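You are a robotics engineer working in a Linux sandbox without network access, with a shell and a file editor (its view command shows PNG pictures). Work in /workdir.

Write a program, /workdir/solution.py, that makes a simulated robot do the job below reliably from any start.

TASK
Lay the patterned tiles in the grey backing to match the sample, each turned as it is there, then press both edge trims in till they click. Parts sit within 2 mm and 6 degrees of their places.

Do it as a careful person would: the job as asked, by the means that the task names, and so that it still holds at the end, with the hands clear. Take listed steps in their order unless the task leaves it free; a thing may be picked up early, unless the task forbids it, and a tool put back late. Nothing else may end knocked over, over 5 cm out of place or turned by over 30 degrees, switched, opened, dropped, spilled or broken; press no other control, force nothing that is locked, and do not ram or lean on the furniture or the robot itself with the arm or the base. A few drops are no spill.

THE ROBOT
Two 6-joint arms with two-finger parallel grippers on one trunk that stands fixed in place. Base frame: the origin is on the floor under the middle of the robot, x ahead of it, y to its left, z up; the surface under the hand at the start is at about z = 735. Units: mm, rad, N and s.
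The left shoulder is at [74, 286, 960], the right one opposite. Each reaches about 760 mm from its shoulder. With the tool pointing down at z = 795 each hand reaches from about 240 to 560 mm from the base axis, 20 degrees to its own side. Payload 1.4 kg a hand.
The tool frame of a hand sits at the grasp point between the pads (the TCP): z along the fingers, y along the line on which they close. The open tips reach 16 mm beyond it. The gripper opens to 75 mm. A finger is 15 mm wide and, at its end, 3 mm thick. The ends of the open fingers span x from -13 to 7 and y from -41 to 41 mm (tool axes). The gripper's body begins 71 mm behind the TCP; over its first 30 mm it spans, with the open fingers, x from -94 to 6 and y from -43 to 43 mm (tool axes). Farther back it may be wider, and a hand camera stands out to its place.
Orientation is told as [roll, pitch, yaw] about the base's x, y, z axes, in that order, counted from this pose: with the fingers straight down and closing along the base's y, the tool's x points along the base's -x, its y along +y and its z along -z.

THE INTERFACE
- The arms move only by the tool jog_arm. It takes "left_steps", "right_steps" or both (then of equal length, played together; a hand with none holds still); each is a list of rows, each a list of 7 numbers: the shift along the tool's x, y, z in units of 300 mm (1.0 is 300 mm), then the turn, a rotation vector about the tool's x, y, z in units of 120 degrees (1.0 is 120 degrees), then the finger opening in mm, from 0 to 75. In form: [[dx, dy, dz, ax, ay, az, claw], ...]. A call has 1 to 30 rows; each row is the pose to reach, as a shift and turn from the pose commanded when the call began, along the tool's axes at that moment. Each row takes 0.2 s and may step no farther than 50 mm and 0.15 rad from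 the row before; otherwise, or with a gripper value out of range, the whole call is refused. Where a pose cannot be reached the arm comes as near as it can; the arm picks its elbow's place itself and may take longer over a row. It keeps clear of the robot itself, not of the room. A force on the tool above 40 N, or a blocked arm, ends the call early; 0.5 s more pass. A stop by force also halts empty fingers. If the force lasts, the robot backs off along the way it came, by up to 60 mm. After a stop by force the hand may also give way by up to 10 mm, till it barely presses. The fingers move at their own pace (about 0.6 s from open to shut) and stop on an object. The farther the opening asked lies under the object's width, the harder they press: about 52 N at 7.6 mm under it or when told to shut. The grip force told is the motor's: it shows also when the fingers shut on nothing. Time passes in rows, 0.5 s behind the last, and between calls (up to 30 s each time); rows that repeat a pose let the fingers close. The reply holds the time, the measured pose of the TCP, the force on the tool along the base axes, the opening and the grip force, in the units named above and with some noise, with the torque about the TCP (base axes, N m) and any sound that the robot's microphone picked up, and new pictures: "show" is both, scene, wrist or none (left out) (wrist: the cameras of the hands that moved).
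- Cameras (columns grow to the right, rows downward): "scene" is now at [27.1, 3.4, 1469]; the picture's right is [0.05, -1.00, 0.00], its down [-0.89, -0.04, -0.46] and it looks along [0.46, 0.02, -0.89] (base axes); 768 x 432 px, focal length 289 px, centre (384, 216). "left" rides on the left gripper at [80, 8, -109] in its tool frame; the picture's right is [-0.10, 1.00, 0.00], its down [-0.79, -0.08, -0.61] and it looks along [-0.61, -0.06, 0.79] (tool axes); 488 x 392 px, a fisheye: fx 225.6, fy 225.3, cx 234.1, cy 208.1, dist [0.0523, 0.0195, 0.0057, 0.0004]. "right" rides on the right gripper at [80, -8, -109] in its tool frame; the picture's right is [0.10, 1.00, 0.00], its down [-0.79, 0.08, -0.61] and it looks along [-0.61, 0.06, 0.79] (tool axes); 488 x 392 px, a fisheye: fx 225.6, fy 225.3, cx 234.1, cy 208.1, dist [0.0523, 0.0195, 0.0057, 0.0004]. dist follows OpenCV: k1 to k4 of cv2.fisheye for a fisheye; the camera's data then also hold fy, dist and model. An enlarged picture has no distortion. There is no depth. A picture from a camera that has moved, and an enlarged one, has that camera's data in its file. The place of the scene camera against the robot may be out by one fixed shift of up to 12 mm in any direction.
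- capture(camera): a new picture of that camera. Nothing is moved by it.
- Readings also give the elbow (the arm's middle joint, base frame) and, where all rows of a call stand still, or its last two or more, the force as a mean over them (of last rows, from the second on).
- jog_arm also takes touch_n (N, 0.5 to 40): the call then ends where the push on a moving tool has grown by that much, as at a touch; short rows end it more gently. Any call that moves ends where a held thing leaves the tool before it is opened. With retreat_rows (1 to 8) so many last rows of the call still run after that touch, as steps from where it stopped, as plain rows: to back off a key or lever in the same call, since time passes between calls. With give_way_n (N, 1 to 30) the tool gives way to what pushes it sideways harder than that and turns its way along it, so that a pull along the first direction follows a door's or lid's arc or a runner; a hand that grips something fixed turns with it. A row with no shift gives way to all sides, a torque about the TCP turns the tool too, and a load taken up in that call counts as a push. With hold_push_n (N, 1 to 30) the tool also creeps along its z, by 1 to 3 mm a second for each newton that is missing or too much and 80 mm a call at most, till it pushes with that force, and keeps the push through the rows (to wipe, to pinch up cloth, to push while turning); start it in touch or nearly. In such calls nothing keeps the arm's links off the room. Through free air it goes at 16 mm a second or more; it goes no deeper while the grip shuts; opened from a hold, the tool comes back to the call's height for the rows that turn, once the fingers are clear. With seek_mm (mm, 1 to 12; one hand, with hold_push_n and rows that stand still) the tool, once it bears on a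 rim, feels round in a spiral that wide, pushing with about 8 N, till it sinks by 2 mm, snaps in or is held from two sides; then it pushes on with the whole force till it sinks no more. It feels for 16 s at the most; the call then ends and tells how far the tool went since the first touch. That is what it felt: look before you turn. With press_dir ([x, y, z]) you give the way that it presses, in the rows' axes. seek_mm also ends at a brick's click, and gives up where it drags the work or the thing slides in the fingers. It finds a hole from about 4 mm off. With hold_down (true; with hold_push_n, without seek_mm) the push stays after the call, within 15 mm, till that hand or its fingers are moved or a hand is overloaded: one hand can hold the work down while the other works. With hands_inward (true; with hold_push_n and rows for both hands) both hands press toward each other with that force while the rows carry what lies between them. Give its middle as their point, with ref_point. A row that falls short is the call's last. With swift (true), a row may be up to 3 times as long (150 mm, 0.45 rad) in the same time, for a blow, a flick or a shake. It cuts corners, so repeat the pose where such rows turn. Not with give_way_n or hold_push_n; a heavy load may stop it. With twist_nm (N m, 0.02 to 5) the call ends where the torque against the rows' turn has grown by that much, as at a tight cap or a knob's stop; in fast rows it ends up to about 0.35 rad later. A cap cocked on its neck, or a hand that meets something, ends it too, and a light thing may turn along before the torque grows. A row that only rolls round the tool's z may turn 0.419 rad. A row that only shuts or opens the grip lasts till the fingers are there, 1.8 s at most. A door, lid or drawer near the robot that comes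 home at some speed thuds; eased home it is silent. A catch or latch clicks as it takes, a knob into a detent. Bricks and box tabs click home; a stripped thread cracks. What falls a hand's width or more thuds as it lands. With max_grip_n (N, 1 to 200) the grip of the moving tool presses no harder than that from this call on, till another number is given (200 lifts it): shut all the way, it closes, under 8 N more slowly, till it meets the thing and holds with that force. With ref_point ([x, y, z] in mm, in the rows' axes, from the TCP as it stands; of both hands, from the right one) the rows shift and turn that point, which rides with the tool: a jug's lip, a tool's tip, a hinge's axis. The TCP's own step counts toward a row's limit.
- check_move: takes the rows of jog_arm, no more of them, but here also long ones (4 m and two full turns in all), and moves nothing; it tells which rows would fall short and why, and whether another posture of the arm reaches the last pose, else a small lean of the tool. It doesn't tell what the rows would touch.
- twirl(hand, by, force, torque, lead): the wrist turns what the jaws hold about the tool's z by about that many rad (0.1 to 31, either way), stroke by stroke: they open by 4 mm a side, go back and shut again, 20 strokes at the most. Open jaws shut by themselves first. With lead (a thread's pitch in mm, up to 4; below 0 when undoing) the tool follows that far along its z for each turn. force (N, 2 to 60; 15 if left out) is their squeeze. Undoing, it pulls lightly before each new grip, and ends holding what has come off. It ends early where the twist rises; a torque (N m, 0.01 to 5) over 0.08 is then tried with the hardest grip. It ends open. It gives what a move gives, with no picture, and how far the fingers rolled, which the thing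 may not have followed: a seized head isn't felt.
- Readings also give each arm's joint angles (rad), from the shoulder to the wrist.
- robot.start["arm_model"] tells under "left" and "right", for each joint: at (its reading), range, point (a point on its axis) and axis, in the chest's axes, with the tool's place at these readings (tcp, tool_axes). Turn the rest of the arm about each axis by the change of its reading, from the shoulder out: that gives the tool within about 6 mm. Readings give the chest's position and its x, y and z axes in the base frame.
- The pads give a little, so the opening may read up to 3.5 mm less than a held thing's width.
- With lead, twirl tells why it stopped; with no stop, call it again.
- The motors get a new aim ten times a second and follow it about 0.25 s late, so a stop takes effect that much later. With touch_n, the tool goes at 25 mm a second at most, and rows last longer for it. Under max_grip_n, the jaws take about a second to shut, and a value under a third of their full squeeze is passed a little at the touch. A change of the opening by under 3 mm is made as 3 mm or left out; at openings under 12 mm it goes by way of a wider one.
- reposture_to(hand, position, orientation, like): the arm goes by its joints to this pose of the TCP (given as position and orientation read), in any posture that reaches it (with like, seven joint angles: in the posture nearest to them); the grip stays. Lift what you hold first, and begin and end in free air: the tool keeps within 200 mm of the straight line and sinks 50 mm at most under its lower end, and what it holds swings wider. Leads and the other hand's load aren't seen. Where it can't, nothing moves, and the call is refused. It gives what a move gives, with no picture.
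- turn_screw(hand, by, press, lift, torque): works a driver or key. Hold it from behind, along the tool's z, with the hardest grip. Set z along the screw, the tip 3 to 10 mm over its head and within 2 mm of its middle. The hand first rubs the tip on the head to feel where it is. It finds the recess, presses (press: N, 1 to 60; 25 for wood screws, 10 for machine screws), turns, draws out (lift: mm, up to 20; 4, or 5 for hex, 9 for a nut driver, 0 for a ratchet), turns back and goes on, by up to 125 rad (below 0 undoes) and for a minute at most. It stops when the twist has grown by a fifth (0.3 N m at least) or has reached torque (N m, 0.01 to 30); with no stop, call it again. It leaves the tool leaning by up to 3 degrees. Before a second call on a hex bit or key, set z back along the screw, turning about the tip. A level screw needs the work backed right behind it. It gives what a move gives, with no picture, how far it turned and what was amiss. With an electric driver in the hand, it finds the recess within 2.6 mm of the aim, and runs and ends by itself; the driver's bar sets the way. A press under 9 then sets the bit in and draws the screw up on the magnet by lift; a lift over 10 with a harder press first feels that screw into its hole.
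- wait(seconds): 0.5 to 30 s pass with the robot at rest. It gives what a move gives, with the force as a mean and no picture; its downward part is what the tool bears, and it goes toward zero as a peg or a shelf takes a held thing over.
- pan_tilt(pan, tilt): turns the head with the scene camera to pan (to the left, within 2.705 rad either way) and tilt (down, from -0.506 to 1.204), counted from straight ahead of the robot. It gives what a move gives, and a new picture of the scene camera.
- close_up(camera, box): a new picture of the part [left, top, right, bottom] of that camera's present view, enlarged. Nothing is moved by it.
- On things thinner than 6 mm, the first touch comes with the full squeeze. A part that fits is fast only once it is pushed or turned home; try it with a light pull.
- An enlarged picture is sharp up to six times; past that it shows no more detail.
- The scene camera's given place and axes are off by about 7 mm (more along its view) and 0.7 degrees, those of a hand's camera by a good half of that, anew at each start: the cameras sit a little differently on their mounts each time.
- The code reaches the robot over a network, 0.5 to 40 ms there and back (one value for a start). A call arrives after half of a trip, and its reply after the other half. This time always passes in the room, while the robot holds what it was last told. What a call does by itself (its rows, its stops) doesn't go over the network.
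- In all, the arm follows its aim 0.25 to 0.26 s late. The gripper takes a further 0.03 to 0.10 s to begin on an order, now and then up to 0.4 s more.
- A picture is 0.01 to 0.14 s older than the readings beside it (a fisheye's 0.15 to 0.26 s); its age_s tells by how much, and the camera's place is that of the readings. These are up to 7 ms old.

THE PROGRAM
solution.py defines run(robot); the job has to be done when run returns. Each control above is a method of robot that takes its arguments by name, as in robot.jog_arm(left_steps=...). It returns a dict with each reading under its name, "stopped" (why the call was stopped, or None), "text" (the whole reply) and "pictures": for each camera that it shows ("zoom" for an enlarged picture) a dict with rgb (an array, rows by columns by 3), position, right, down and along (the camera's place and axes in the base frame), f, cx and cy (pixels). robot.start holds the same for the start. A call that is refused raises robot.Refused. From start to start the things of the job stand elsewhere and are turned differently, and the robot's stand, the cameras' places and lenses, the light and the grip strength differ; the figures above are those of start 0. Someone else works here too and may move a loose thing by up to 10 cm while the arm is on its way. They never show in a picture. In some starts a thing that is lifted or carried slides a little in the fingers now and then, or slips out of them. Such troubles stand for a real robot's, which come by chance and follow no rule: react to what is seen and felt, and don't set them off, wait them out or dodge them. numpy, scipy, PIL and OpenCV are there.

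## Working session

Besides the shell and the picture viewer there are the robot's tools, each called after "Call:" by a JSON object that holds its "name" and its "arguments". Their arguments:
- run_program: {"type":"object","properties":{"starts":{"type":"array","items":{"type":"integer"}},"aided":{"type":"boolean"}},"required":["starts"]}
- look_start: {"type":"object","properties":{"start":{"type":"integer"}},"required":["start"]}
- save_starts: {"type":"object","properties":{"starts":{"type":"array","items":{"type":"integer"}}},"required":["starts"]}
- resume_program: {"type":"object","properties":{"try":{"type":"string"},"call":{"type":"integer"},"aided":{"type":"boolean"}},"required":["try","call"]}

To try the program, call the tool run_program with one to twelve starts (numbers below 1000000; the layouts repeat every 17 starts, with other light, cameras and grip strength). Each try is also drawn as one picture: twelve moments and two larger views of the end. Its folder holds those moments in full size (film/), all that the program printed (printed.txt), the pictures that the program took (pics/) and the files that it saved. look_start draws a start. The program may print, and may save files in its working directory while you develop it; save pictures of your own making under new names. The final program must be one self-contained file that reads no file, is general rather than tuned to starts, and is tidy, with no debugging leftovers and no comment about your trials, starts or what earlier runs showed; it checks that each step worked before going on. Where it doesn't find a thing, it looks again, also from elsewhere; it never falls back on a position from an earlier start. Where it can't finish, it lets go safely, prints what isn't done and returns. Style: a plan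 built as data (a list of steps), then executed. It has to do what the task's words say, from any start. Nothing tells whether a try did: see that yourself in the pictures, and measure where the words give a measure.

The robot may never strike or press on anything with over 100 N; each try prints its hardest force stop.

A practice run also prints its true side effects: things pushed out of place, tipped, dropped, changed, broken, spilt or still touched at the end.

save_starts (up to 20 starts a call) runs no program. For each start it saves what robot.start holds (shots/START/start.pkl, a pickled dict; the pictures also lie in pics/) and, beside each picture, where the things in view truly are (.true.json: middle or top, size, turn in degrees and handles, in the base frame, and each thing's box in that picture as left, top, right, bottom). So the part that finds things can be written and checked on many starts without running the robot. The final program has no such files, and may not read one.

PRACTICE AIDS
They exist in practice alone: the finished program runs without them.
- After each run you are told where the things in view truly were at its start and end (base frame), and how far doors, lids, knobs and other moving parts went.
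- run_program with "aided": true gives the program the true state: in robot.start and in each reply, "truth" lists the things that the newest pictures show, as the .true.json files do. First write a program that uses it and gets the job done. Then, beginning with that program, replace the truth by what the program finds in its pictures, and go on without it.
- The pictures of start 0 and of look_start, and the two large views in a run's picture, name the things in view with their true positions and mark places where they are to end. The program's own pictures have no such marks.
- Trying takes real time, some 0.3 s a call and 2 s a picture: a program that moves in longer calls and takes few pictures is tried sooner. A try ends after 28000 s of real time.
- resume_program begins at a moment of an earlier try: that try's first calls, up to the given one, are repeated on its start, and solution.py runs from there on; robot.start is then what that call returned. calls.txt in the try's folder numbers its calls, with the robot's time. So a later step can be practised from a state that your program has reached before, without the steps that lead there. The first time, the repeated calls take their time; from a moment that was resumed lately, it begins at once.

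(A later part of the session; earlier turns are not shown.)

```bash
cd /workdir && wc -l src/* && cat dev/build.sh && cat dev/ed.py && cat src/a_geometry.py src/b_shapes.py
```

```text
  100 src/a_geometry.py
  163 src/b_shapes.py
  167 src/c_vision.py
   67 src/d_chain.py
  202 src/e_arm.py
  169 src/f_find.py
  228 src/g_scene.py
  508 src/h_job.py
   48 src/i_plan.py
 1652 total
#!/bin/bash
cd /workdir; cat src/*.py "$@" > solution.py; python3 -m py_compile solution.py && wc -l solution.py
def sub(f,a,b):
    f='/workdir/src/'+f; s=open(f).read(); assert s.count(a)==1,(f,a,s.count(a)); open(f,'w').write(s.replace(a,b))
def cut(f,a,b,new):
    f='/workdir/src/'+f; s=open(f).read(); assert s.count(a)==1,(f,a,s.count(a)); i=s.index(a); j=s.index(b,i+1) if b else len(s); open(f,'w').write(s[:i]+new+s[j:])
"""Lay patterned tiles in a backing as the sample shows, then press in two edge trims.

Every position that matters is measured with the hand cameras, by fitting the
edges of known shapes.  The kit frame sits in the middle of the backing's floor:
x points at the sample, y runs along the rows and z is up.  Units: mm, rad, N.
"""
import itertools
from collections import Counter, namedtuple
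from dataclasses import dataclass

import cv2
import numpy as np
from scipy.optimize import linear_sum_assignment
from scipy.sparse.csgraph import dijkstra
from scipy.spatial.transform import Rotation

# ---------------------------------------------------------------- geometry

X, Y, Z = np.eye(3)
DOWN = np.diag([-1.0, 1.0, -1.0])
DEG = np.pi / 180
QUARTER = np.pi / 2


def turn(vector):
    return cv2.Rodrigues(np.array(vector, float))[0]


def rotvec(rotation):
    return Rotation.from_matrix(rotation).as_rotvec()


def pose(position=(0, 0, 0), rotation=None):
    result = np.eye(4)
    result[:3, 3] = position
    if rotation is not None:
        result[:3, :3] = rotation
    return result


def flat(x, y, z, yaw=0.0):
    return pose((x, y, z), turn(Z * yaw))


def twist(step):
    """The pose of a 6-vector: shift first, rotation vector second."""
    return pose(step[:3], turn(step[3:]))


def untwist(frame):
    return np.r_[frame[:3, 3], rotvec(frame[:3, :3])]


def inv(frame):
    return pose(-frame[:3, :3].T @ frame[:3, 3], frame[:3, :3].T)


def carry(frame, points):
    return np.asarray(points, float) @ frame[:3, :3].T + frame[:3, 3]


def raised(frame, height):
    return pose(Z * height) @ frame


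def spun(frame, quarters):
    return frame @ flat(0, 0, 0, quarters * QUARTER)


def heading(frame):
    return np.arctan2(frame[1, 0], frame[0, 0])


def tilt(frame):
    return np.arccos(np.clip(frame[2, 2], -1, 1))


def wrap(angle, period=2 * np.pi):
    return (angle + period / 2) % period - period / 2


def between(a, b, share):
    """The pose part way along the straight, evenly turning path from a to b."""
    spin = rotvec(a[:3, :3].T @ b[:3, :3])
    return pose(a[:3, 3] + share * (b[:3, 3] - a[:3, 3]), a[:3, :3] @ turn(share * spin))


def box(x, y, z):
    """Points on the edges of a box that is given by three (low, high) ranges."""
    return np.array(list(itertools.product(np.linspace(*x, 3), np.linspace(*y, 3), z)))


def lattice(*spans):
    """The points of a grid about the origin that is given by (half width, step) for each axis."""
    return np.array(list(itertools.product(*(np.arange(-half, half + 1e-6, step) for half, step in spans))))


def norm(vectors):
    return np.linalg.norm(vectors, axis=-1)


# ---------------------------------------------------------------- shapes

PITCH, RIB_HALF, RIB_WALL, RIB_TOP = 54.0, 1.5, 2.2, 4.2
BACKING_HALF = (81.8, 155.0)
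SLOT_X, SLOT_HALF = 64.05, (3.6, 135.6)
BOARD_Z = -18.0
TILE_HALF, TILE_THICK, TILE_BEVEL = 25.0, 8.0, 0.4
TRIM_HALF, TRIM_HEIGHT, TONGUE_HALF = (5.5, 135.0), 21.0, 3.2
CELLS = [((row - 0.5) * PITCH, (column - 2) * PITCH) for row in range(2) for column in range(5)]

# Colour mixes, each of which is higher inside its thing than around it.
MIXES = {"pale": (0.0, 0.3, 0.7), "blue": (-0.7, 0.0, 0.7),
         "green": (-0.9, 1.0, -0.1), "yellow": (0.45, 0.45, -0.9), "dark": (-0.3, -0.4, -0.3),
         "ochre": (0.3, 0.7, -0.45), "bright": (0.3, 0.4, 0.3), "metal": (-0.5, 0.2, 0.7)}
MIX_NAMES = list(MIXES)
MIX_WEIGHTS = np.array(list(MIXES.values()), np.float32)
ANY_MIX = -1
KINDS = ("blue", "green", "yellow")

# Points on an outline, the way into the thing there, the way along it, and the mix.
Edges = namedtuple("Edges", "points inward along mix")


def joined(parts):
    return Edges(*(np.concatenate(field) for field in zip(*parts)))


def chosen(edges, keep):
    return Edges(*(field[keep] for field in edges))


def placed(frame, edges):
    rotation = frame[:3, :3].T
    return Edges(carry(frame, edges.points), edges.inward @ rotation, edges.along @ rotation, edges.mix)


def stroke(a, b, mix, spacing, z=0.0):
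    """The level edge from a to b that has the thing on its left."""
    a, b = np.r_[a, z], np.r_[b, z]
    count = max(1, round(norm(b - a) / spacing))
    along = np.tile((b - a) / norm(b - a), (count, 1))
    points = a + np.outer((np.arange(count) + 0.5) / count, b - a)
    return Edges(points, np.cross(Z, along), along, np.full(count, MIX_NAMES.index(mix)))


def outline(corners, mix, spacing, z=0.0):
    """The edges of a polygon: anticlockwise for a thing, clockwise for a hole."""
    ends = zip(corners, np.roll(corners, -1, axis=0))
    return joined([stroke(a, b, mix, spacing, z) for a, b in ends])


def rectangle(half_x, half_y, x=0.0):
    return np.array([(x - half_x, -half_y), (x + half_x, -half_y), (x + half_x, half_y), (x - half_x, half_y)])


def pattern(kind):
    """The coloured polygon on a tile's top."""
    h = TILE_HALF
    if kind == "yellow":
        return np.array([(-h, -h), (h, -h), (-h, h)])
    if kind == "green":
        return np.array([(-h, -h), (h, -h), (0, 20.0)])
    angles = np.linspace(0, QUARTER, 25)
    ring = np.c_[np.cos(angles), np.sin(angles)]
    return np.r_[44.0 * ring, 19.0 * ring[::-2]] - h


def tile_edges(kind, spacing):
    """A tile's top, whose middle is the origin of the tile's frame."""
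    patch = pattern(kind)
    rim = outline(rectangle(TILE_HALF, TILE_HALF), "pale", spacing)
    inside = (rim.points + 0.3 * rim.inward)[:, :2]
    depth = np.array([cv2.pointPolygonTest(patch.astype(np.float32), tuple(p), True) for p in inside])
    colour = outline(patch, kind, spacing)
    thinning = max(1, round(spacing / 2.9)) if kind == "blue" else 1
    on_rim = np.abs(colour.points).max(axis=1) > TILE_HALF - 0.01
    if kind == "yellow":
        colour.mix[on_rim] = MIX_NAMES.index("ochre")
    colour = chosen(colour, on_rim | (np.arange(len(on_rim)) % thinning == 0))
    edges = joined([chosen(rim, depth < -1.5), colour])
    edges.points[np.abs(edges.points).max(axis=1) > TILE_HALF - 0.01, 2] = -TILE_BEVEL
    return edges


def upright_edges(across, eye):
    """The two upright edges of that side of a tile which faces the point `eye` and runs along `across`."""
    facing = np.cross(across, Z)
    middle = facing * np.sign(facing @ eye) * (TILE_HALF - TILE_BEVEL)
    sides, heights = np.repeat([-1, 1], 6), np.tile(np.linspace(-6.5, -1.5, 6), 2)
    points = middle + np.outer(sides * TILE_HALF, across) + np.outer(heights, Z)
    return Edges(points, np.outer(-sides, across), np.tile(Z, (len(sides), 1)), np.full(len(sides), ANY_MIX))


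def trim_edges(spacing):
    """A trim's top, whose middle is the origin of the trim's frame; y runs along it."""
    half_x, half_y = TRIM_HALF[0] - 0.5, TRIM_HALF[1] - 0.5
    side = stroke((half_x, -half_y), (half_x, half_y), "metal", spacing, -0.5)
    end = stroke((3.5, half_y), (-3.5, half_y), "metal", spacing / 5, -0.5)
    half = joined([side, end])
    return joined([half, placed(flat(0, 0, 0, np.pi), half)])


def sample_edges(spacing):
    """The tops of the sample's ten tiles, set off by the dark joints."""
    rim = outline(rectangle(TILE_HALF, TILE_HALF), "bright", spacing)
    return joined([placed(flat(x, y, 0), rim) for x, y in CELLS])


def backing_edges(eye, spacing):
    """The backing's rim, slots and ribs, as they are outlined from the point `eye`."""
    parts = [outline(rectangle(*BACKING_HALF), "pale", spacing)]
    parts += [outline(rectangle(*SLOT_HALF, x)[::-1], "pale", spacing) for x in (-SLOT_X, SLOT_X)]
    section = np.array([(-RIB_HALF, 0), (-RIB_HALF, RIB_WALL), (0, RIB_TOP), (RIB_HALF, RIB_WALL), (RIB_HALF, 0)])
    for axis, across, lengthwise in ((0, 2, 5), (1, 5, 2)):
        normal, along = np.eye(3)[axis], np.eye(3)[1 - axis]
        offsets = np.linspace(-21, 21, round(42 / spacing) + 1)
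        stations = np.add.outer((np.arange(lengthwise) - (lengthwise - 1) / 2) * PITCH, offsets).ravel()
        ones = np.ones((len(stations), 1))
        for place in (np.arange(across + 1) - across / 2) * PITCH:
            slope = (place + section[:, 0] - eye[axis]) / (eye[2] - section[:, 1])
            for (offset, z), side in ((section[slope.argmin()], -1), (section[slope.argmax()], 1)):
                points = np.outer(stations, along) + normal * (place + offset) + Z * z
                parts.append(Edges(points, ones * normal * side, ones * along, np.zeros(len(stations), int)))
    return joined(parts)


def rough_backing_edges():
    """A few edges of the backing that are enough to search for it."""
    spans = [((x + 2.5, 135), (x + 2.5, -135)) for x in (-PITCH, 0, PITCH)]
    spans += [((-PITCH, y + 2.5), (PITCH, y + 2.5)) for y in (np.arange(6) - 2.5) * PITCH]
    half = joined([stroke(a, b, "pale", 18) for a, b in spans])
    return joined([half, placed(flat(0, 0, 0, np.pi), half), outline(rectangle(*BACKING_HALF), "pale", 12)])


# Straight pieces of one finger's outline, from its pad's plane: ends, the way in, and points on it.
FINGER_OUTLINE = [((7.1, 3.08, 14), (7.05, 6.76, -6), -Y, 10), ((7.4, 8.45, -14), (7.4, 12.7, -24), -Y, 5),
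                  ((5, 0.05, 15.77), (-1.5, 0.05, 15.71), Y, 6), ((-5, 0.04, 14.48), (-15, 0.04, 3.27), Y, 6),
                  ((7, 1.7, 16), (7, 2.1, 16), -Z, 3)]
FINGER_HULLS = [[(7, 0, 16), (7, 2.7, 16), (-4, 0, 16), (-4, 2.7, 16), (7, 0, -11), (7, 7.7, -11), (-28, 0, -11)],
                [(7, 0, -11), (7, 7.7, -11), (-28, 0, -11), (7, 0, -66), (7, 30, -52), (7, 30, -66), (-76, 0, -66)]]
PALM = box((-94, 10), (-50, 50), (-170, -64))
TIP = 16.0


def finger_edges(gap):
    """The outline of both fingers in the tool's frame, as the hand's camera sees it."""
    parts = []
    for (a, b, inward, count), side in itertools.product(FINGER_OUTLINE, ((1, 1, 1), (1, -1, 1))):
        points = (np.linspace(a, b, count) + Y * gap / 2) * side
        along = (points[-1] - points[0]) / norm(points[-1] - points[0])
        parts.append(Edges(points, np.tile(inward * side, (count, 1)), np.tile(along, (count, 1)),
                           np.full(count, MIX_NAMES.index("dark"))))
    return joined(parts)


def hand_bodies(gap):
    return [PALM] + [(np.array(hull) + Y * gap / 2) * (1, side, 1) for hull in FINGER_HULLS for side in (1, -1)]


TILE_BODY = box((-TILE_HALF, TILE_HALF), (-TILE_HALF, TILE_HALF), (-TILE_THICK, 0))
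TRIM_PIECES = [box((-TRIM_HALF[0], TRIM_HALF[0]), (y, y + 45), (-TRIM_HEIGHT, 0)) for y in range(-135, 135, 45)]
```

```bash
cd /workdir && cat src/c_vision.py src/d_chain.py
```

```text
# ---------------------------------------------------------------- pictures

# A fitted pose, the share of its edges in view that were found, their number, and
# the information matrix of the pose in the thing's own axes.
Fit = namedtuple("Fit", "frame support count information")


def belief(shift, spin):
    """The information matrix of a pose that is known to within so many mm and rad."""
    return np.diag(np.r_[np.broadcast_to(shift, 3), np.broadcast_to(spin, 3)] ** -2.0)


class Picture:
    """One picture with its lens, its gradients and a mask of what is not hidden."""

    def __init__(self, data):
        self.rgb = np.asarray(data["rgb"], np.float32)
        self.focal = np.array([data["f"], data.get("fy", data["f"])], float)
        self.centre = np.array([data["cx"], data["cy"]], float)
        self.bend = data["dist"] if data.get("model") == "fisheye" else None
        axes = Rotation.from_matrix(np.array([data["right"], data["down"], data["along"]]).T)
        self.told = pose(data["position"], axes.as_matrix())
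        smooth = cv2.GaussianBlur(self.rgb, (0, 0), 0.7)
        self.slopes = [cv2.Sobel(smooth, cv2.CV_32F, dx, 1 - dx) / 8 for dx in (1, 0)]
        rows, columns = np.indices(self.rgb.shape[:2])
        self.free = np.zeros(self.rgb.shape[:2], np.uint8)
        self.free[3:-3, 3:-3] = 1
        if self.bend is not None:
            self.free[np.hypot(columns - self.centre[0], rows - self.centre[1]) > 1.19 * self.focal[0]] = 0

    def project(self, points):
        """Pixels of points that are given in the camera's frame."""
        across = points[..., :2]
        if self.bend is None:
            return np.clip(across / np.maximum(points[..., 2:], 1e-3), -9, 9) * self.focal + self.centre
        radius = norm(across) + 1e-9
        angle = np.minimum(np.arctan2(radius, points[..., 2]), 1.7)
        spread = angle * (1 + np.polyval(np.r_[self.bend[::-1], 0], angle ** 2))
        return across * (spread / radius)[..., None] * self.focal + self.centre

    @staticmethod
    def read(image, pixels, mode=cv2.INTER_LINEAR):
        pixels = pixels.astype(np.float32).reshape(len(pixels), -1, 2)
        return cv2.remap(image, pixels[..., 0], pixels[..., 1], mode)

    def masked(self, frame, bodies, margin=3, free=None):
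        """The mask without the convex bodies that stand at this pose."""
        free = (self.free if free is None else free).copy()
        for body in bodies:
            hull = cv2.convexHull(np.round(self.project(carry(frame, body))).astype(np.int32))
            cv2.fillConvexPoly(free, hull, 0)
            cv2.polylines(free, [hull], True, 0, 2 * margin + 1)
        return free

    def in_view(self, frame, points, free=None):
        pixels = self.project(carry(frame, points))
        return self.read(self.free if free is None else free, pixels, cv2.INTER_NEAREST)[:, 0] > 0

    def normals(self, frame, edges):
        """Each model point's pixel, the ways along and into the outline there, and pixels per mm."""
        pixels = self.project(carry(frame, edges.points))
        along = self.project(carry(frame, edges.points + 0.1 * edges.along)) - pixels
        along /= norm(along)[:, None] + 1e-9
        normal = along[:, ::-1] * (-1, 1)
        scale = 10 * np.sum((self.project(carry(frame, edges.points + 0.1 * edges.inward)) - pixels) * normal, 1)
        return pixels, along, normal * np.sign(scale)[:, None], np.abs(scale)

    def best_shift(self, frame, edges, shifts, free=None):
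        """The pose, among those shifted along its own axes, at which the outline agrees best."""
        normal = self.normals(frame, edges)[2]
        pixels = self.project(carry(frame, edges.points + shifts[:, None]))
        slope = [np.einsum("snc,nc->sn", self.read(cv2.GaussianBlur(image, (0, 0), 1.5), pixels), MIX_WEIGHTS[edges.mix])
                 for image in self.slopes]
        seen = self.read(self.free if free is None else free, pixels, cv2.INTER_NEAREST)
        agreement = seen * (slope[0] * normal[:, 0] + slope[1] * normal[:, 1]) / np.sqrt(slope[0] ** 2 + slope[1] ** 2 + 4)
        return frame @ pose(shifts[agreement.sum(axis=1).argmax()])

    def find_edges(self, frame, edges, reach):
        """The edge next to each model point: its pixel, its normal, and whether there is one."""
        pixels, along, normal, scale = self.normals(frame, edges)
        span = np.clip(reach * scale, 2.0, 30.0)
        steps = np.linspace(-1, 1, 41 if span.max() > 10 else 21)
        track = pixels[:, None] + (span[:, None] * steps)[..., None] * normal[:, None]
        slope = sum(self.read(self.slopes[k], track + side * along[:, None], cv2.INTER_CUBIC) * normal[:, None, k:k + 1]
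                    for k in (0, 1) for side in (-0.8, 0.8)) / 2
        rise = np.einsum("nsc,nc->ns", slope, MIX_WEIGHTS[edges.mix])
        rise = np.where(edges.mix[:, None] == ANY_MIX, 0.6 * norm(slope), rise)
        peaks = (rise[:, 1:-1] >= rise[:, :-2]) & (rise[:, 1:-1] > rise[:, 2:]) & (rise[:, 1:-1] > 1.5)
        best = 1 + np.argmax(peaks * np.sqrt(np.abs(rise[:, 1:-1])) * np.exp(-steps[1:-1] ** 2), axis=1)
        before, top, after = (rise[np.arange(len(best)), best + k] for k in (-1, 0, 1))
        shift = np.clip((before - after) / (2 * (before - 2 * top + after) - 1e-6), -1, 1)
        offset = span * (steps[best] + shift * (steps[1] - steps[0]))
        return pixels + offset[:, None] * normal, normal, peaks.any(axis=1), span

    def fit(self, frame, edges, reaches, prior, free=None, start=None):
        """Refine a thing's pose in the camera's frame; `prior` is the information on that guess."""
        guess, frame = frame, frame if start is None else start
        support, count, information = 0.0, 0, np.zeros((6, 6))
        for reach in reaches:
            seen = chosen(edges, self.in_view(frame, edges.points, free))
            if len(seen.mix) < 8:
                return Fit(guess, 0.0, 0, np.zeros((6, 6)))
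            target, normal, found, span = self.find_edges(frame, seen, reach)
            pixels = self.project(carry(frame, seen.points))
            push = np.stack([np.sum((self.project(carry(frame, seen.points + 0.01 * axis)) - pixels) * normal, 1)
                             for axis in (X, Y, Z)], 1) * 100
            jacobian = np.c_[push, np.cross(seen.points, push)]
            miss, step, away = np.sum((target - pixels) * normal, 1), np.zeros(6), untwist(inv(guess) @ frame)
            for share in (0.6, 0.4, 0.25, 0.2, 0.2):
                width = share * span
                weight = found / (1 + ((miss - jacobian @ step) / width) ** 2) ** 2 / (2 * width) ** 2
                information = jacobian.T @ (jacobian * weight[:, None])
                step = np.linalg.solve(information + prior, jacobian.T @ (weight * miss) - prior @ away)
            frame = frame @ twist(step)
            good = found & (np.abs(miss - jacobian @ step) < np.maximum(0.9, 0.35 * span))
            support, count = good.mean(), int(good.sum())
        return Fit(frame, support, count, information)


class TopView:
    """A picture laid flat on the xy plane of a frame, for finding outlines anywhere in it."""

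    def __init__(self, picture, frame, x_range, y_range, grain, free=None):
        self.grain, self.corner = grain, np.array([x_range[0], y_range[0]], float)
        xs, ys = np.meshgrid(np.arange(*x_range, grain), np.arange(*y_range, grain), indexing="ij")
        pixels = picture.project(carry(frame, np.stack([xs, ys, 0 * xs], -1)))
        self.free = picture.read(picture.free if free is None else free, pixels, cv2.INTER_NEAREST).astype(np.float32)
        self.rgb = picture.read(cv2.GaussianBlur(picture.rgb, (0, 0), 0.6), pixels)
        self.fields = {}

    def field(self, mix):
        """The direction of the mix's slope, of length near one on any clear edge."""
        if mix not in self.fields:
            level = cv2.GaussianBlur(self.rgb @ MIX_WEIGHTS[mix], (0, 0), 0.7)
            slope = np.stack([cv2.Sobel(level, cv2.CV_32F, 1 - k, k) / 8 for k in (1, 0)])
            self.fields[mix] = slope * self.free / np.sqrt(np.sum(slope ** 2, 0) + 4.0 ** 2)
        return self.fields[mix]

    def score(self, edges, least_seen):
        """For each place, how well the outline agrees with the picture if it stands there."""
        total, seen = np.zeros_like(self.free), np.zeros_like(self.free)
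        rows, columns = total.shape
        cells = np.round(edges.points[:, :2] / self.grain).astype(int).tolist()
        for (i, j), (nx, ny, _), mix in zip(cells, edges.inward.tolist(), edges.mix.tolist()):
            if abs(i) < rows and abs(j) < columns:
                here = np.s_[max(0, -i):rows - max(0, i), max(0, -j):columns - max(0, j)]
                there = np.s_[max(0, i):rows - max(0, -i), max(0, j):columns - max(0, -j)]
                slope_x, slope_y = self.field(mix)
                total[here] += nx * slope_x[there] + ny * slope_y[there]
                seen[here] += self.free[there]
        return total / np.maximum(seen, least_seen * len(cells))

    def search(self, edges, yaws, threshold, spacing, least_seen=0.7, most=12):
        """The best places of an outline, as (score, pose in this view's frame)."""
        best, best_yaw = np.full_like(self.free, -1), np.zeros_like(self.free)
        for yaw in yaws:
            score = self.score(placed(flat(0, 0, 0, yaw), edges), least_seen)
            best_yaw[score > best] = yaw
            best = np.maximum(best, score)
        found = []
        while len(found) < most and best.max() > threshold:
            i, j = np.unravel_index(best.argmax(), best.shape)
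            found.append((float(best[i, j]), flat(*(self.corner + self.grain * np.array([i, j])), 0, best_yaw[i, j])))
            cv2.circle(best, (int(j), int(i)), round(spacing / self.grain), -1, -1)
        return found


# ---------------------------------------------------------------- kinematics

MOVING_JOINTS = [0, 1, 3, 4, 5, 6]
LEAST_BEND = 0.42


def angle_about(axis, a, b):
    return np.arctan2(axis @ np.cross(a, b), a @ b - (a @ axis) * (b @ axis))


class Chain:
    """One arm's joints: a swivel, three parallel hinges, and two wrist axes that meet."""

    def __init__(self, start, side):
        model = start["arm_model"][side]
        chest = pose(start["chest position"], np.array(start["chest axes"]).T)
        self.home = np.array(model["at"])[MOVING_JOINTS]
        self.limits = np.array(model["range"])[MOVING_JOINTS]
        self.points = carry(chest, np.array(model["point"])[MOVING_JOINTS])
        axes = np.array(model["axis"])[MOVING_JOINTS] @ chest[:3, :3].T
        self.axes = axes / norm(axes)[:, None]
        self.tool = chest @ pose(model["tcp"], Rotation.from_matrix(np.array(model["tool_axes"]).T).as_matrix())
        self.wrist = self.points[4] + self.axes[4] * ((self.points[5] - self.points[4]) @ self.axes[4])
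        self.wrist_in_tool = carry(inv(self.tool), self.wrist)
        self.upper, self.fore = np.diff(self.points[1:4], axis=0)
        self.bend = angle_about(self.axes[2], self.upper, self.fore)

    def forward(self, angles):
        """The tool's pose, and its Jacobian: shift and turn along the base axes per joint."""
        frame, points, axes = np.eye(4), [], []
        for point, axis, change in zip(self.points, self.axes, angles - self.home):
            points.append(carry(frame, point))
            axes.append(frame[:3, :3] @ axis)
            rotation = turn(axis * change)
            frame = frame @ pose(point - rotation @ point, rotation)
        frame = frame @ self.tool
        return frame, np.r_[np.cross(axes, frame[:3, 3] - points).T, np.transpose(axes)]

    def inverse(self, frame):
        """The joint angles for a tool pose; the arm comes out straight if the pose is too far."""
        swivel_axis, hinge, _, _, yaw_axis, roll_axis = self.axes
        foot, shoulder, _, knuckle = self.points[:4]
        wrist = carry(frame, self.wrist_in_tool) - foot
        swivel = angle_about(swivel_axis, self.wrist - foot, wrist)
        back = turn(-swivel * swivel_axis)
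        spin = back @ frame[:3, :3] @ self.tool[:3, :3].T
        pointing = spin @ roll_axis
        sense = np.sign(hinge @ np.cross(yaw_axis, roll_axis))
        yaw = sense * (np.arcsin(np.clip(hinge @ pointing, -1, 1)) - np.arcsin(hinge @ roll_axis))
        yawed = turn(yaw * yaw_axis)
        pitch = angle_about(hinge, yawed @ roll_axis, pointing)
        pitched = turn(pitch * hinge)
        roll = angle_about(roll_axis, yaw_axis, (pitched @ yawed).T @ spin @ yaw_axis)
        reach = foot + back @ wrist - pitched @ (self.wrist - knuckle) - shoulder
        a, b = norm(self.upper), norm(self.fore)
        elbow = np.arccos(np.clip((reach @ reach - a * a - b * b) / (2 * a * b), -1, 1)) - self.bend
        lift = angle_about(hinge, self.upper + turn(elbow * hinge) @ self.fore, reach)
        angles = self.home + (swivel, lift, elbow, pitch - lift - elbow, yaw, roll)
        middle = self.limits.mean(axis=1)
        return middle + wrap(angles - middle)

    def room(self, angles):
        """How far (rad) the joints keep from their limits and from a straight elbow."""
        bend = self.bend + angles[2] - self.home[2]
        return min((angles - self.limits[:, 0]).min(), (self.limits[:, 1] - angles).min(), (bend - LEAST_BEND) / 2)
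```

```bash
cd /workdir && cat src/e_arm.py
```

```text
# ---------------------------------------------------------------- arms

OPEN = 75.0
ROW_UNITS = np.repeat([300.0, 120 * DEG], 3)
TIPS_BOX = [130, 110, 340, 280]
JOINT_DOUBT, BASE_DOUBT = 0.05, (15.0, 15.0, 8.0, 0.003, 0.003, 0.05)
TRAIL = np.array([2.7, 6.0, 1.5, 2.5, 3.5, 4.5]) / 1000
READING_RATIO = 120.0
SIGHTING_DOUBT = np.repeat([1.2, 0.004], 3)


class Trouble(Exception):
    """Something did not go as it should; the step may be tried again."""


class Arm:
    """One arm with its camera.  Its poses are true ones in the kit frame, as far as they are learnt."""

    def __init__(self, robot, side):
        self.robot, self.side, self.chain = robot, side, Chain(robot.start, side)
        self.base, self.first_base, self.drift = np.eye(4), np.eye(4), np.zeros(6)
        self.offsets, self.sightings = np.zeros(6), []
        self.note(robot.start)
        self.aim, self.strain, self.opening, self.clicks = self.angles, np.zeros(6), OPEN, 0
        self.lens = Picture(robot.start["pictures"][side])
        self.mount = inv(self.chain.forward(self.angles)[0]) @ self.lens.told

    def note(self, reply):
        """Take in the readings; the tool's position refines the rounded joint angles."""
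        angles = np.array(reply[self.side + "_joint angles"])[MOVING_JOINTS]
        frame, jacobian = self.chain.forward(angles)
        push = jacobian[:3]
        miss = np.array(reply[self.side + "_position"]) - frame[:3, 3]
        self.angles = angles + push.T @ np.linalg.solve(push @ push.T + READING_RATIO ** 2 * np.eye(3), miss)
        self.gap = reply[self.side + "_finger_gap"]
        self.force = np.array(reply[self.side + "_contact_force"])

    def posed(self, angles):
        return self.base @ self.chain.forward(angles + self.offsets)[0]

    def solve(self, frame):
        """The joint readings at which the tool truly has this pose."""
        return self.chain.inverse(inv(self.base) @ frame) - self.offsets

    def room(self, frame):
        return self.chain.room(self.solve(frame))

    @property
    def tool(self):
        return self.posed(self.angles)

    @property
    def eye(self):
        return self.tool @ self.mount

    def look(self, zoom=None):
        """A new picture from the hand's camera, with the hand masked out."""
        reply = self.robot.close_up(camera=self.side, box=zoom) if zoom else self.robot.capture(camera=self.side)
        picture = Picture(next(iter(reply["pictures"].values())))
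        picture.whole, picture.free = picture.free, picture.masked(inv(self.mount), hand_bodies(self.gap))
        return picture

    def look_at(self, point, radius):
        """An enlarged picture of what is within `radius` of a point."""
        point = carry(inv(self.eye), point)
        size = np.array(self.lens.free.shape[::-1])
        half = np.clip(self.lens.focal[0] * radius / norm(point), 40, 150)
        centre = np.clip(self.lens.project(point), half + 1, size - half - 1)
        return self.look(np.round(np.r_[centre - half, centre + half]).astype(int).tolist())

    def find_fingers(self):
        """Learn where the camera sits on the hand from the outline of the open fingers."""
        picture, edges = self.look(TIPS_BOX), finger_edges(self.gap)
        facing = self.mount[:3, :3].T
        start = picture.best_shift(inv(self.mount), edges, lattice((10, 1), (10, 1), (17.5, 2.5)) @ facing, picture.whole)
        fit = picture.fit(start, edges, (2, 1, 0.6), belief(5, 0.006), picture.whole)
        if fit.support > 0.85:
            self.mount = inv(fit.frame)
        return fit.support > 0.85

    def learn(self, fit, kit):
        """Improve the joints' offsets and the base's pose with one more sighting of the backing at `kit`."""
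        seen = inv(self.mount @ fit.frame)
        lever = np.eye(6)
        lever[:3, 3:] = np.cross(np.eye(3), seen[:3, 3])
        lever, seen = np.kron(np.eye(2), kit[:3, :3]) @ lever, kit @ seen
        if not self.sightings:
            guess = seen @ inv(self.tool) @ self.base
            self.base = flat(0, 0, 0, heading(guess))
            self.base[:3, 3] = seen[:3, 3] - self.tool[:3, 3]
            self.first_base = self.base
        spread = lever @ np.linalg.inv(fit.information + belief(50, 0.2)) @ lever.T + np.diag(SIGHTING_DOUBT ** 2)
        self.sightings.append((self.angles, seen, np.linalg.inv(spread)))
        prior = np.diag(np.r_[np.full(6, JOINT_DOUBT), BASE_DOUBT] ** -2.0)
        for _ in range(3):
            normal, pull = prior.copy(), -prior @ np.r_[self.offsets, self.drift]
            back = np.kron(np.eye(2), self.base[:3, :3].T)
            for angles, seen, weight in self.sightings:
                frame, jacobian = self.chain.forward(angles + self.offsets)
                rigid = np.eye(6)
                rigid[:3, 3:] = np.cross(frame[:3, 3], np.eye(3))
                jacobian = back.T @ np.c_[jacobian, rigid]
                frame = self.base @ frame
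                miss = np.r_[seen[:3, 3] - frame[:3, 3], rotvec(seen[:3, :3] @ frame[:3, :3].T)]
                weight = weight / (1 + miss @ weight @ miss / 25) if len(self.sightings) > 2 else weight
                normal += jacobian.T @ weight @ jacobian
                pull += jacobian.T @ weight @ miss
            step = np.linalg.solve(normal, pull)
            self.offsets, self.drift = self.offsets + step[:6], self.drift + step[6:]
            self.base = self.first_base @ twist(self.drift)

    def send(self, aims, opening=None, **options):
        """Aim the motors at these joint angles in turn."""
        self.opening = self.opening if opening is None else float(opening)
        frames = [self.chain.forward(self.aim)[0]]
        for angles in aims:
            last, frame = frames[-1], self.chain.forward(angles)[0]
            step = untwist(inv(last) @ frame)
            count = int(max(norm(step[:3]) / 45, norm(step[3:]) / 0.14)) + 1
            frames += [between(last, frame, (k + 1) / count) for k in range(count)]
        for first in range(0, len(frames) - 1, 30):
            steps = [untwist(inv(frames[first]) @ frame) / ROW_UNITS for frame in frames[first + 1:first + 31]]
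            rows = [np.round(step, 7).tolist() + [self.opening] for step in steps]
            reply = self.robot.jog_arm(**{self.side + "_steps": rows}, **options)
            self.note(reply)
            self.clicks += any(line.startswith("heard") and ("snap" in line or "click" in line)
                               for line in reply["text"].splitlines())
            if reply["stopped"] or "out of reach" in reply["text"]:
                self.aim, self.strain = self.angles, np.zeros(6)
                raise Trouble(f"the {self.side} arm stopped: {reply['stopped'] or 'out of reach'}")
        self.aim = aims[-1]

    def within_reach(self, frame):
        """The pose, drawn in level toward the shoulder as far as it has to be, if that helps."""
        inward = (carry(self.base, self.chain.points[0]) - frame[:3, 3]) * (1, 1, 0)
        for distance in range(0, 200, 4):
            nearer = pose(inward * distance / norm(inward)) @ frame
            if self.room(nearer) > 0.03:
                return nearer
        return frame

    def route(self, first, goal, pace):
        """Joint angles from the first ones to the goal's, with the tool on a straight line where it can be."""
        a, b = self.posed(first), self.posed(goal)
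        count = max(norm(b[:3, 3] - a[:3, 3]) / pace, np.abs(goal - first).max() / min(0.13, pace / 150))
        count = int(1.3 * count) + 1
        stations = []
        for share in np.arange(1, count) / count:
            share = share * share * (3 - 2 * share)
            angles = first + share * (goal - first)
            frame = pose(a[:3, 3] + share * (b[:3, 3] - a[:3, 3]), self.posed(angles)[:3, :3])
            frame = frame if self.room(frame) > 0 else self.within_reach(frame)
            stations.append(self.solve(frame) if self.room(frame) > 0 else angles)
        return stations + [goal]

    def edge(self, *frames, pace=4.0, rest=1, opening=None):
        """Shift the aim by what the tool lacks of these poses, and by as much as friction makes each joint trail."""
        goals = [self.solve(frame) for frame in frames]
        if min(map(self.chain.room, goals)) < -0.03:
            raise Trouble(f"the {self.side} arm does not reach that far")
        lead, last, aims = np.clip(self.aim - self.angles, -TRAIL, TRAIL), self.angles, []
        self.strain += self.aim - self.angles - lead
        self.aim = self.angles + lead
        for goal in goals:
            for angles in self.route(last, goal, pace):
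                lead, last = np.clip(lead + 3 * (angles - last), -TRAIL, TRAIL), angles
                aims.append(angles + lead)
        self.send(aims + aims[-1:] * rest, opening)

    def move(self, *frames, pace=24.0, opening=None):
        """Go through free air, where nothing but friction and weight keeps the tool from its aim."""
        self.edge(*frames, pace=pace, rest=2, opening=opening)
        self.aim, self.strain = self.angles + np.clip(self.aim - self.angles, -TRAIL, TRAIL), np.zeros(6)

    @property
    def lead(self):
        """How far the aim has run ahead of a tool that is held back."""
        return (self.posed(self.aim + self.strain) - self.tool)[:3, 3]

    def settle(self, frame, slack):
        """Work against the joints' friction till the readings put the tool at this pose."""
        for attempt in range(6):
            miss = untwist(inv(self.tool) @ frame)
            if max(np.abs(miss[:3]).max(), 60 * norm(miss[3:])) < slack * (1 + attempt / 5):
                return
            self.edge(between(self.tool, frame, 0.85 if attempt else 1), pace=5)
            if norm(self.lead) > 14:
                raise Trouble(f"something holds the {self.side} hand back")

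    def bear(self, frame, pace=6.0, rest=1, **options):
        """Aim at a pose that may lie beyond what the tool touches; the soft joints then press."""
        self.aim, self.strain = self.aim + self.strain, np.zeros(6)
        aims = self.route(self.aim, self.solve(frame), pace)
        self.send(aims + aims[-1:] * rest, **options)

    def relax(self):
        self.bear(self.tool, pace=10)

    def grip(self, opening, squeeze=200):
        """Work the fingers while the aim stays as it is."""
        self.send([self.aim] * 3, opening, max_grip_n=squeeze)
```

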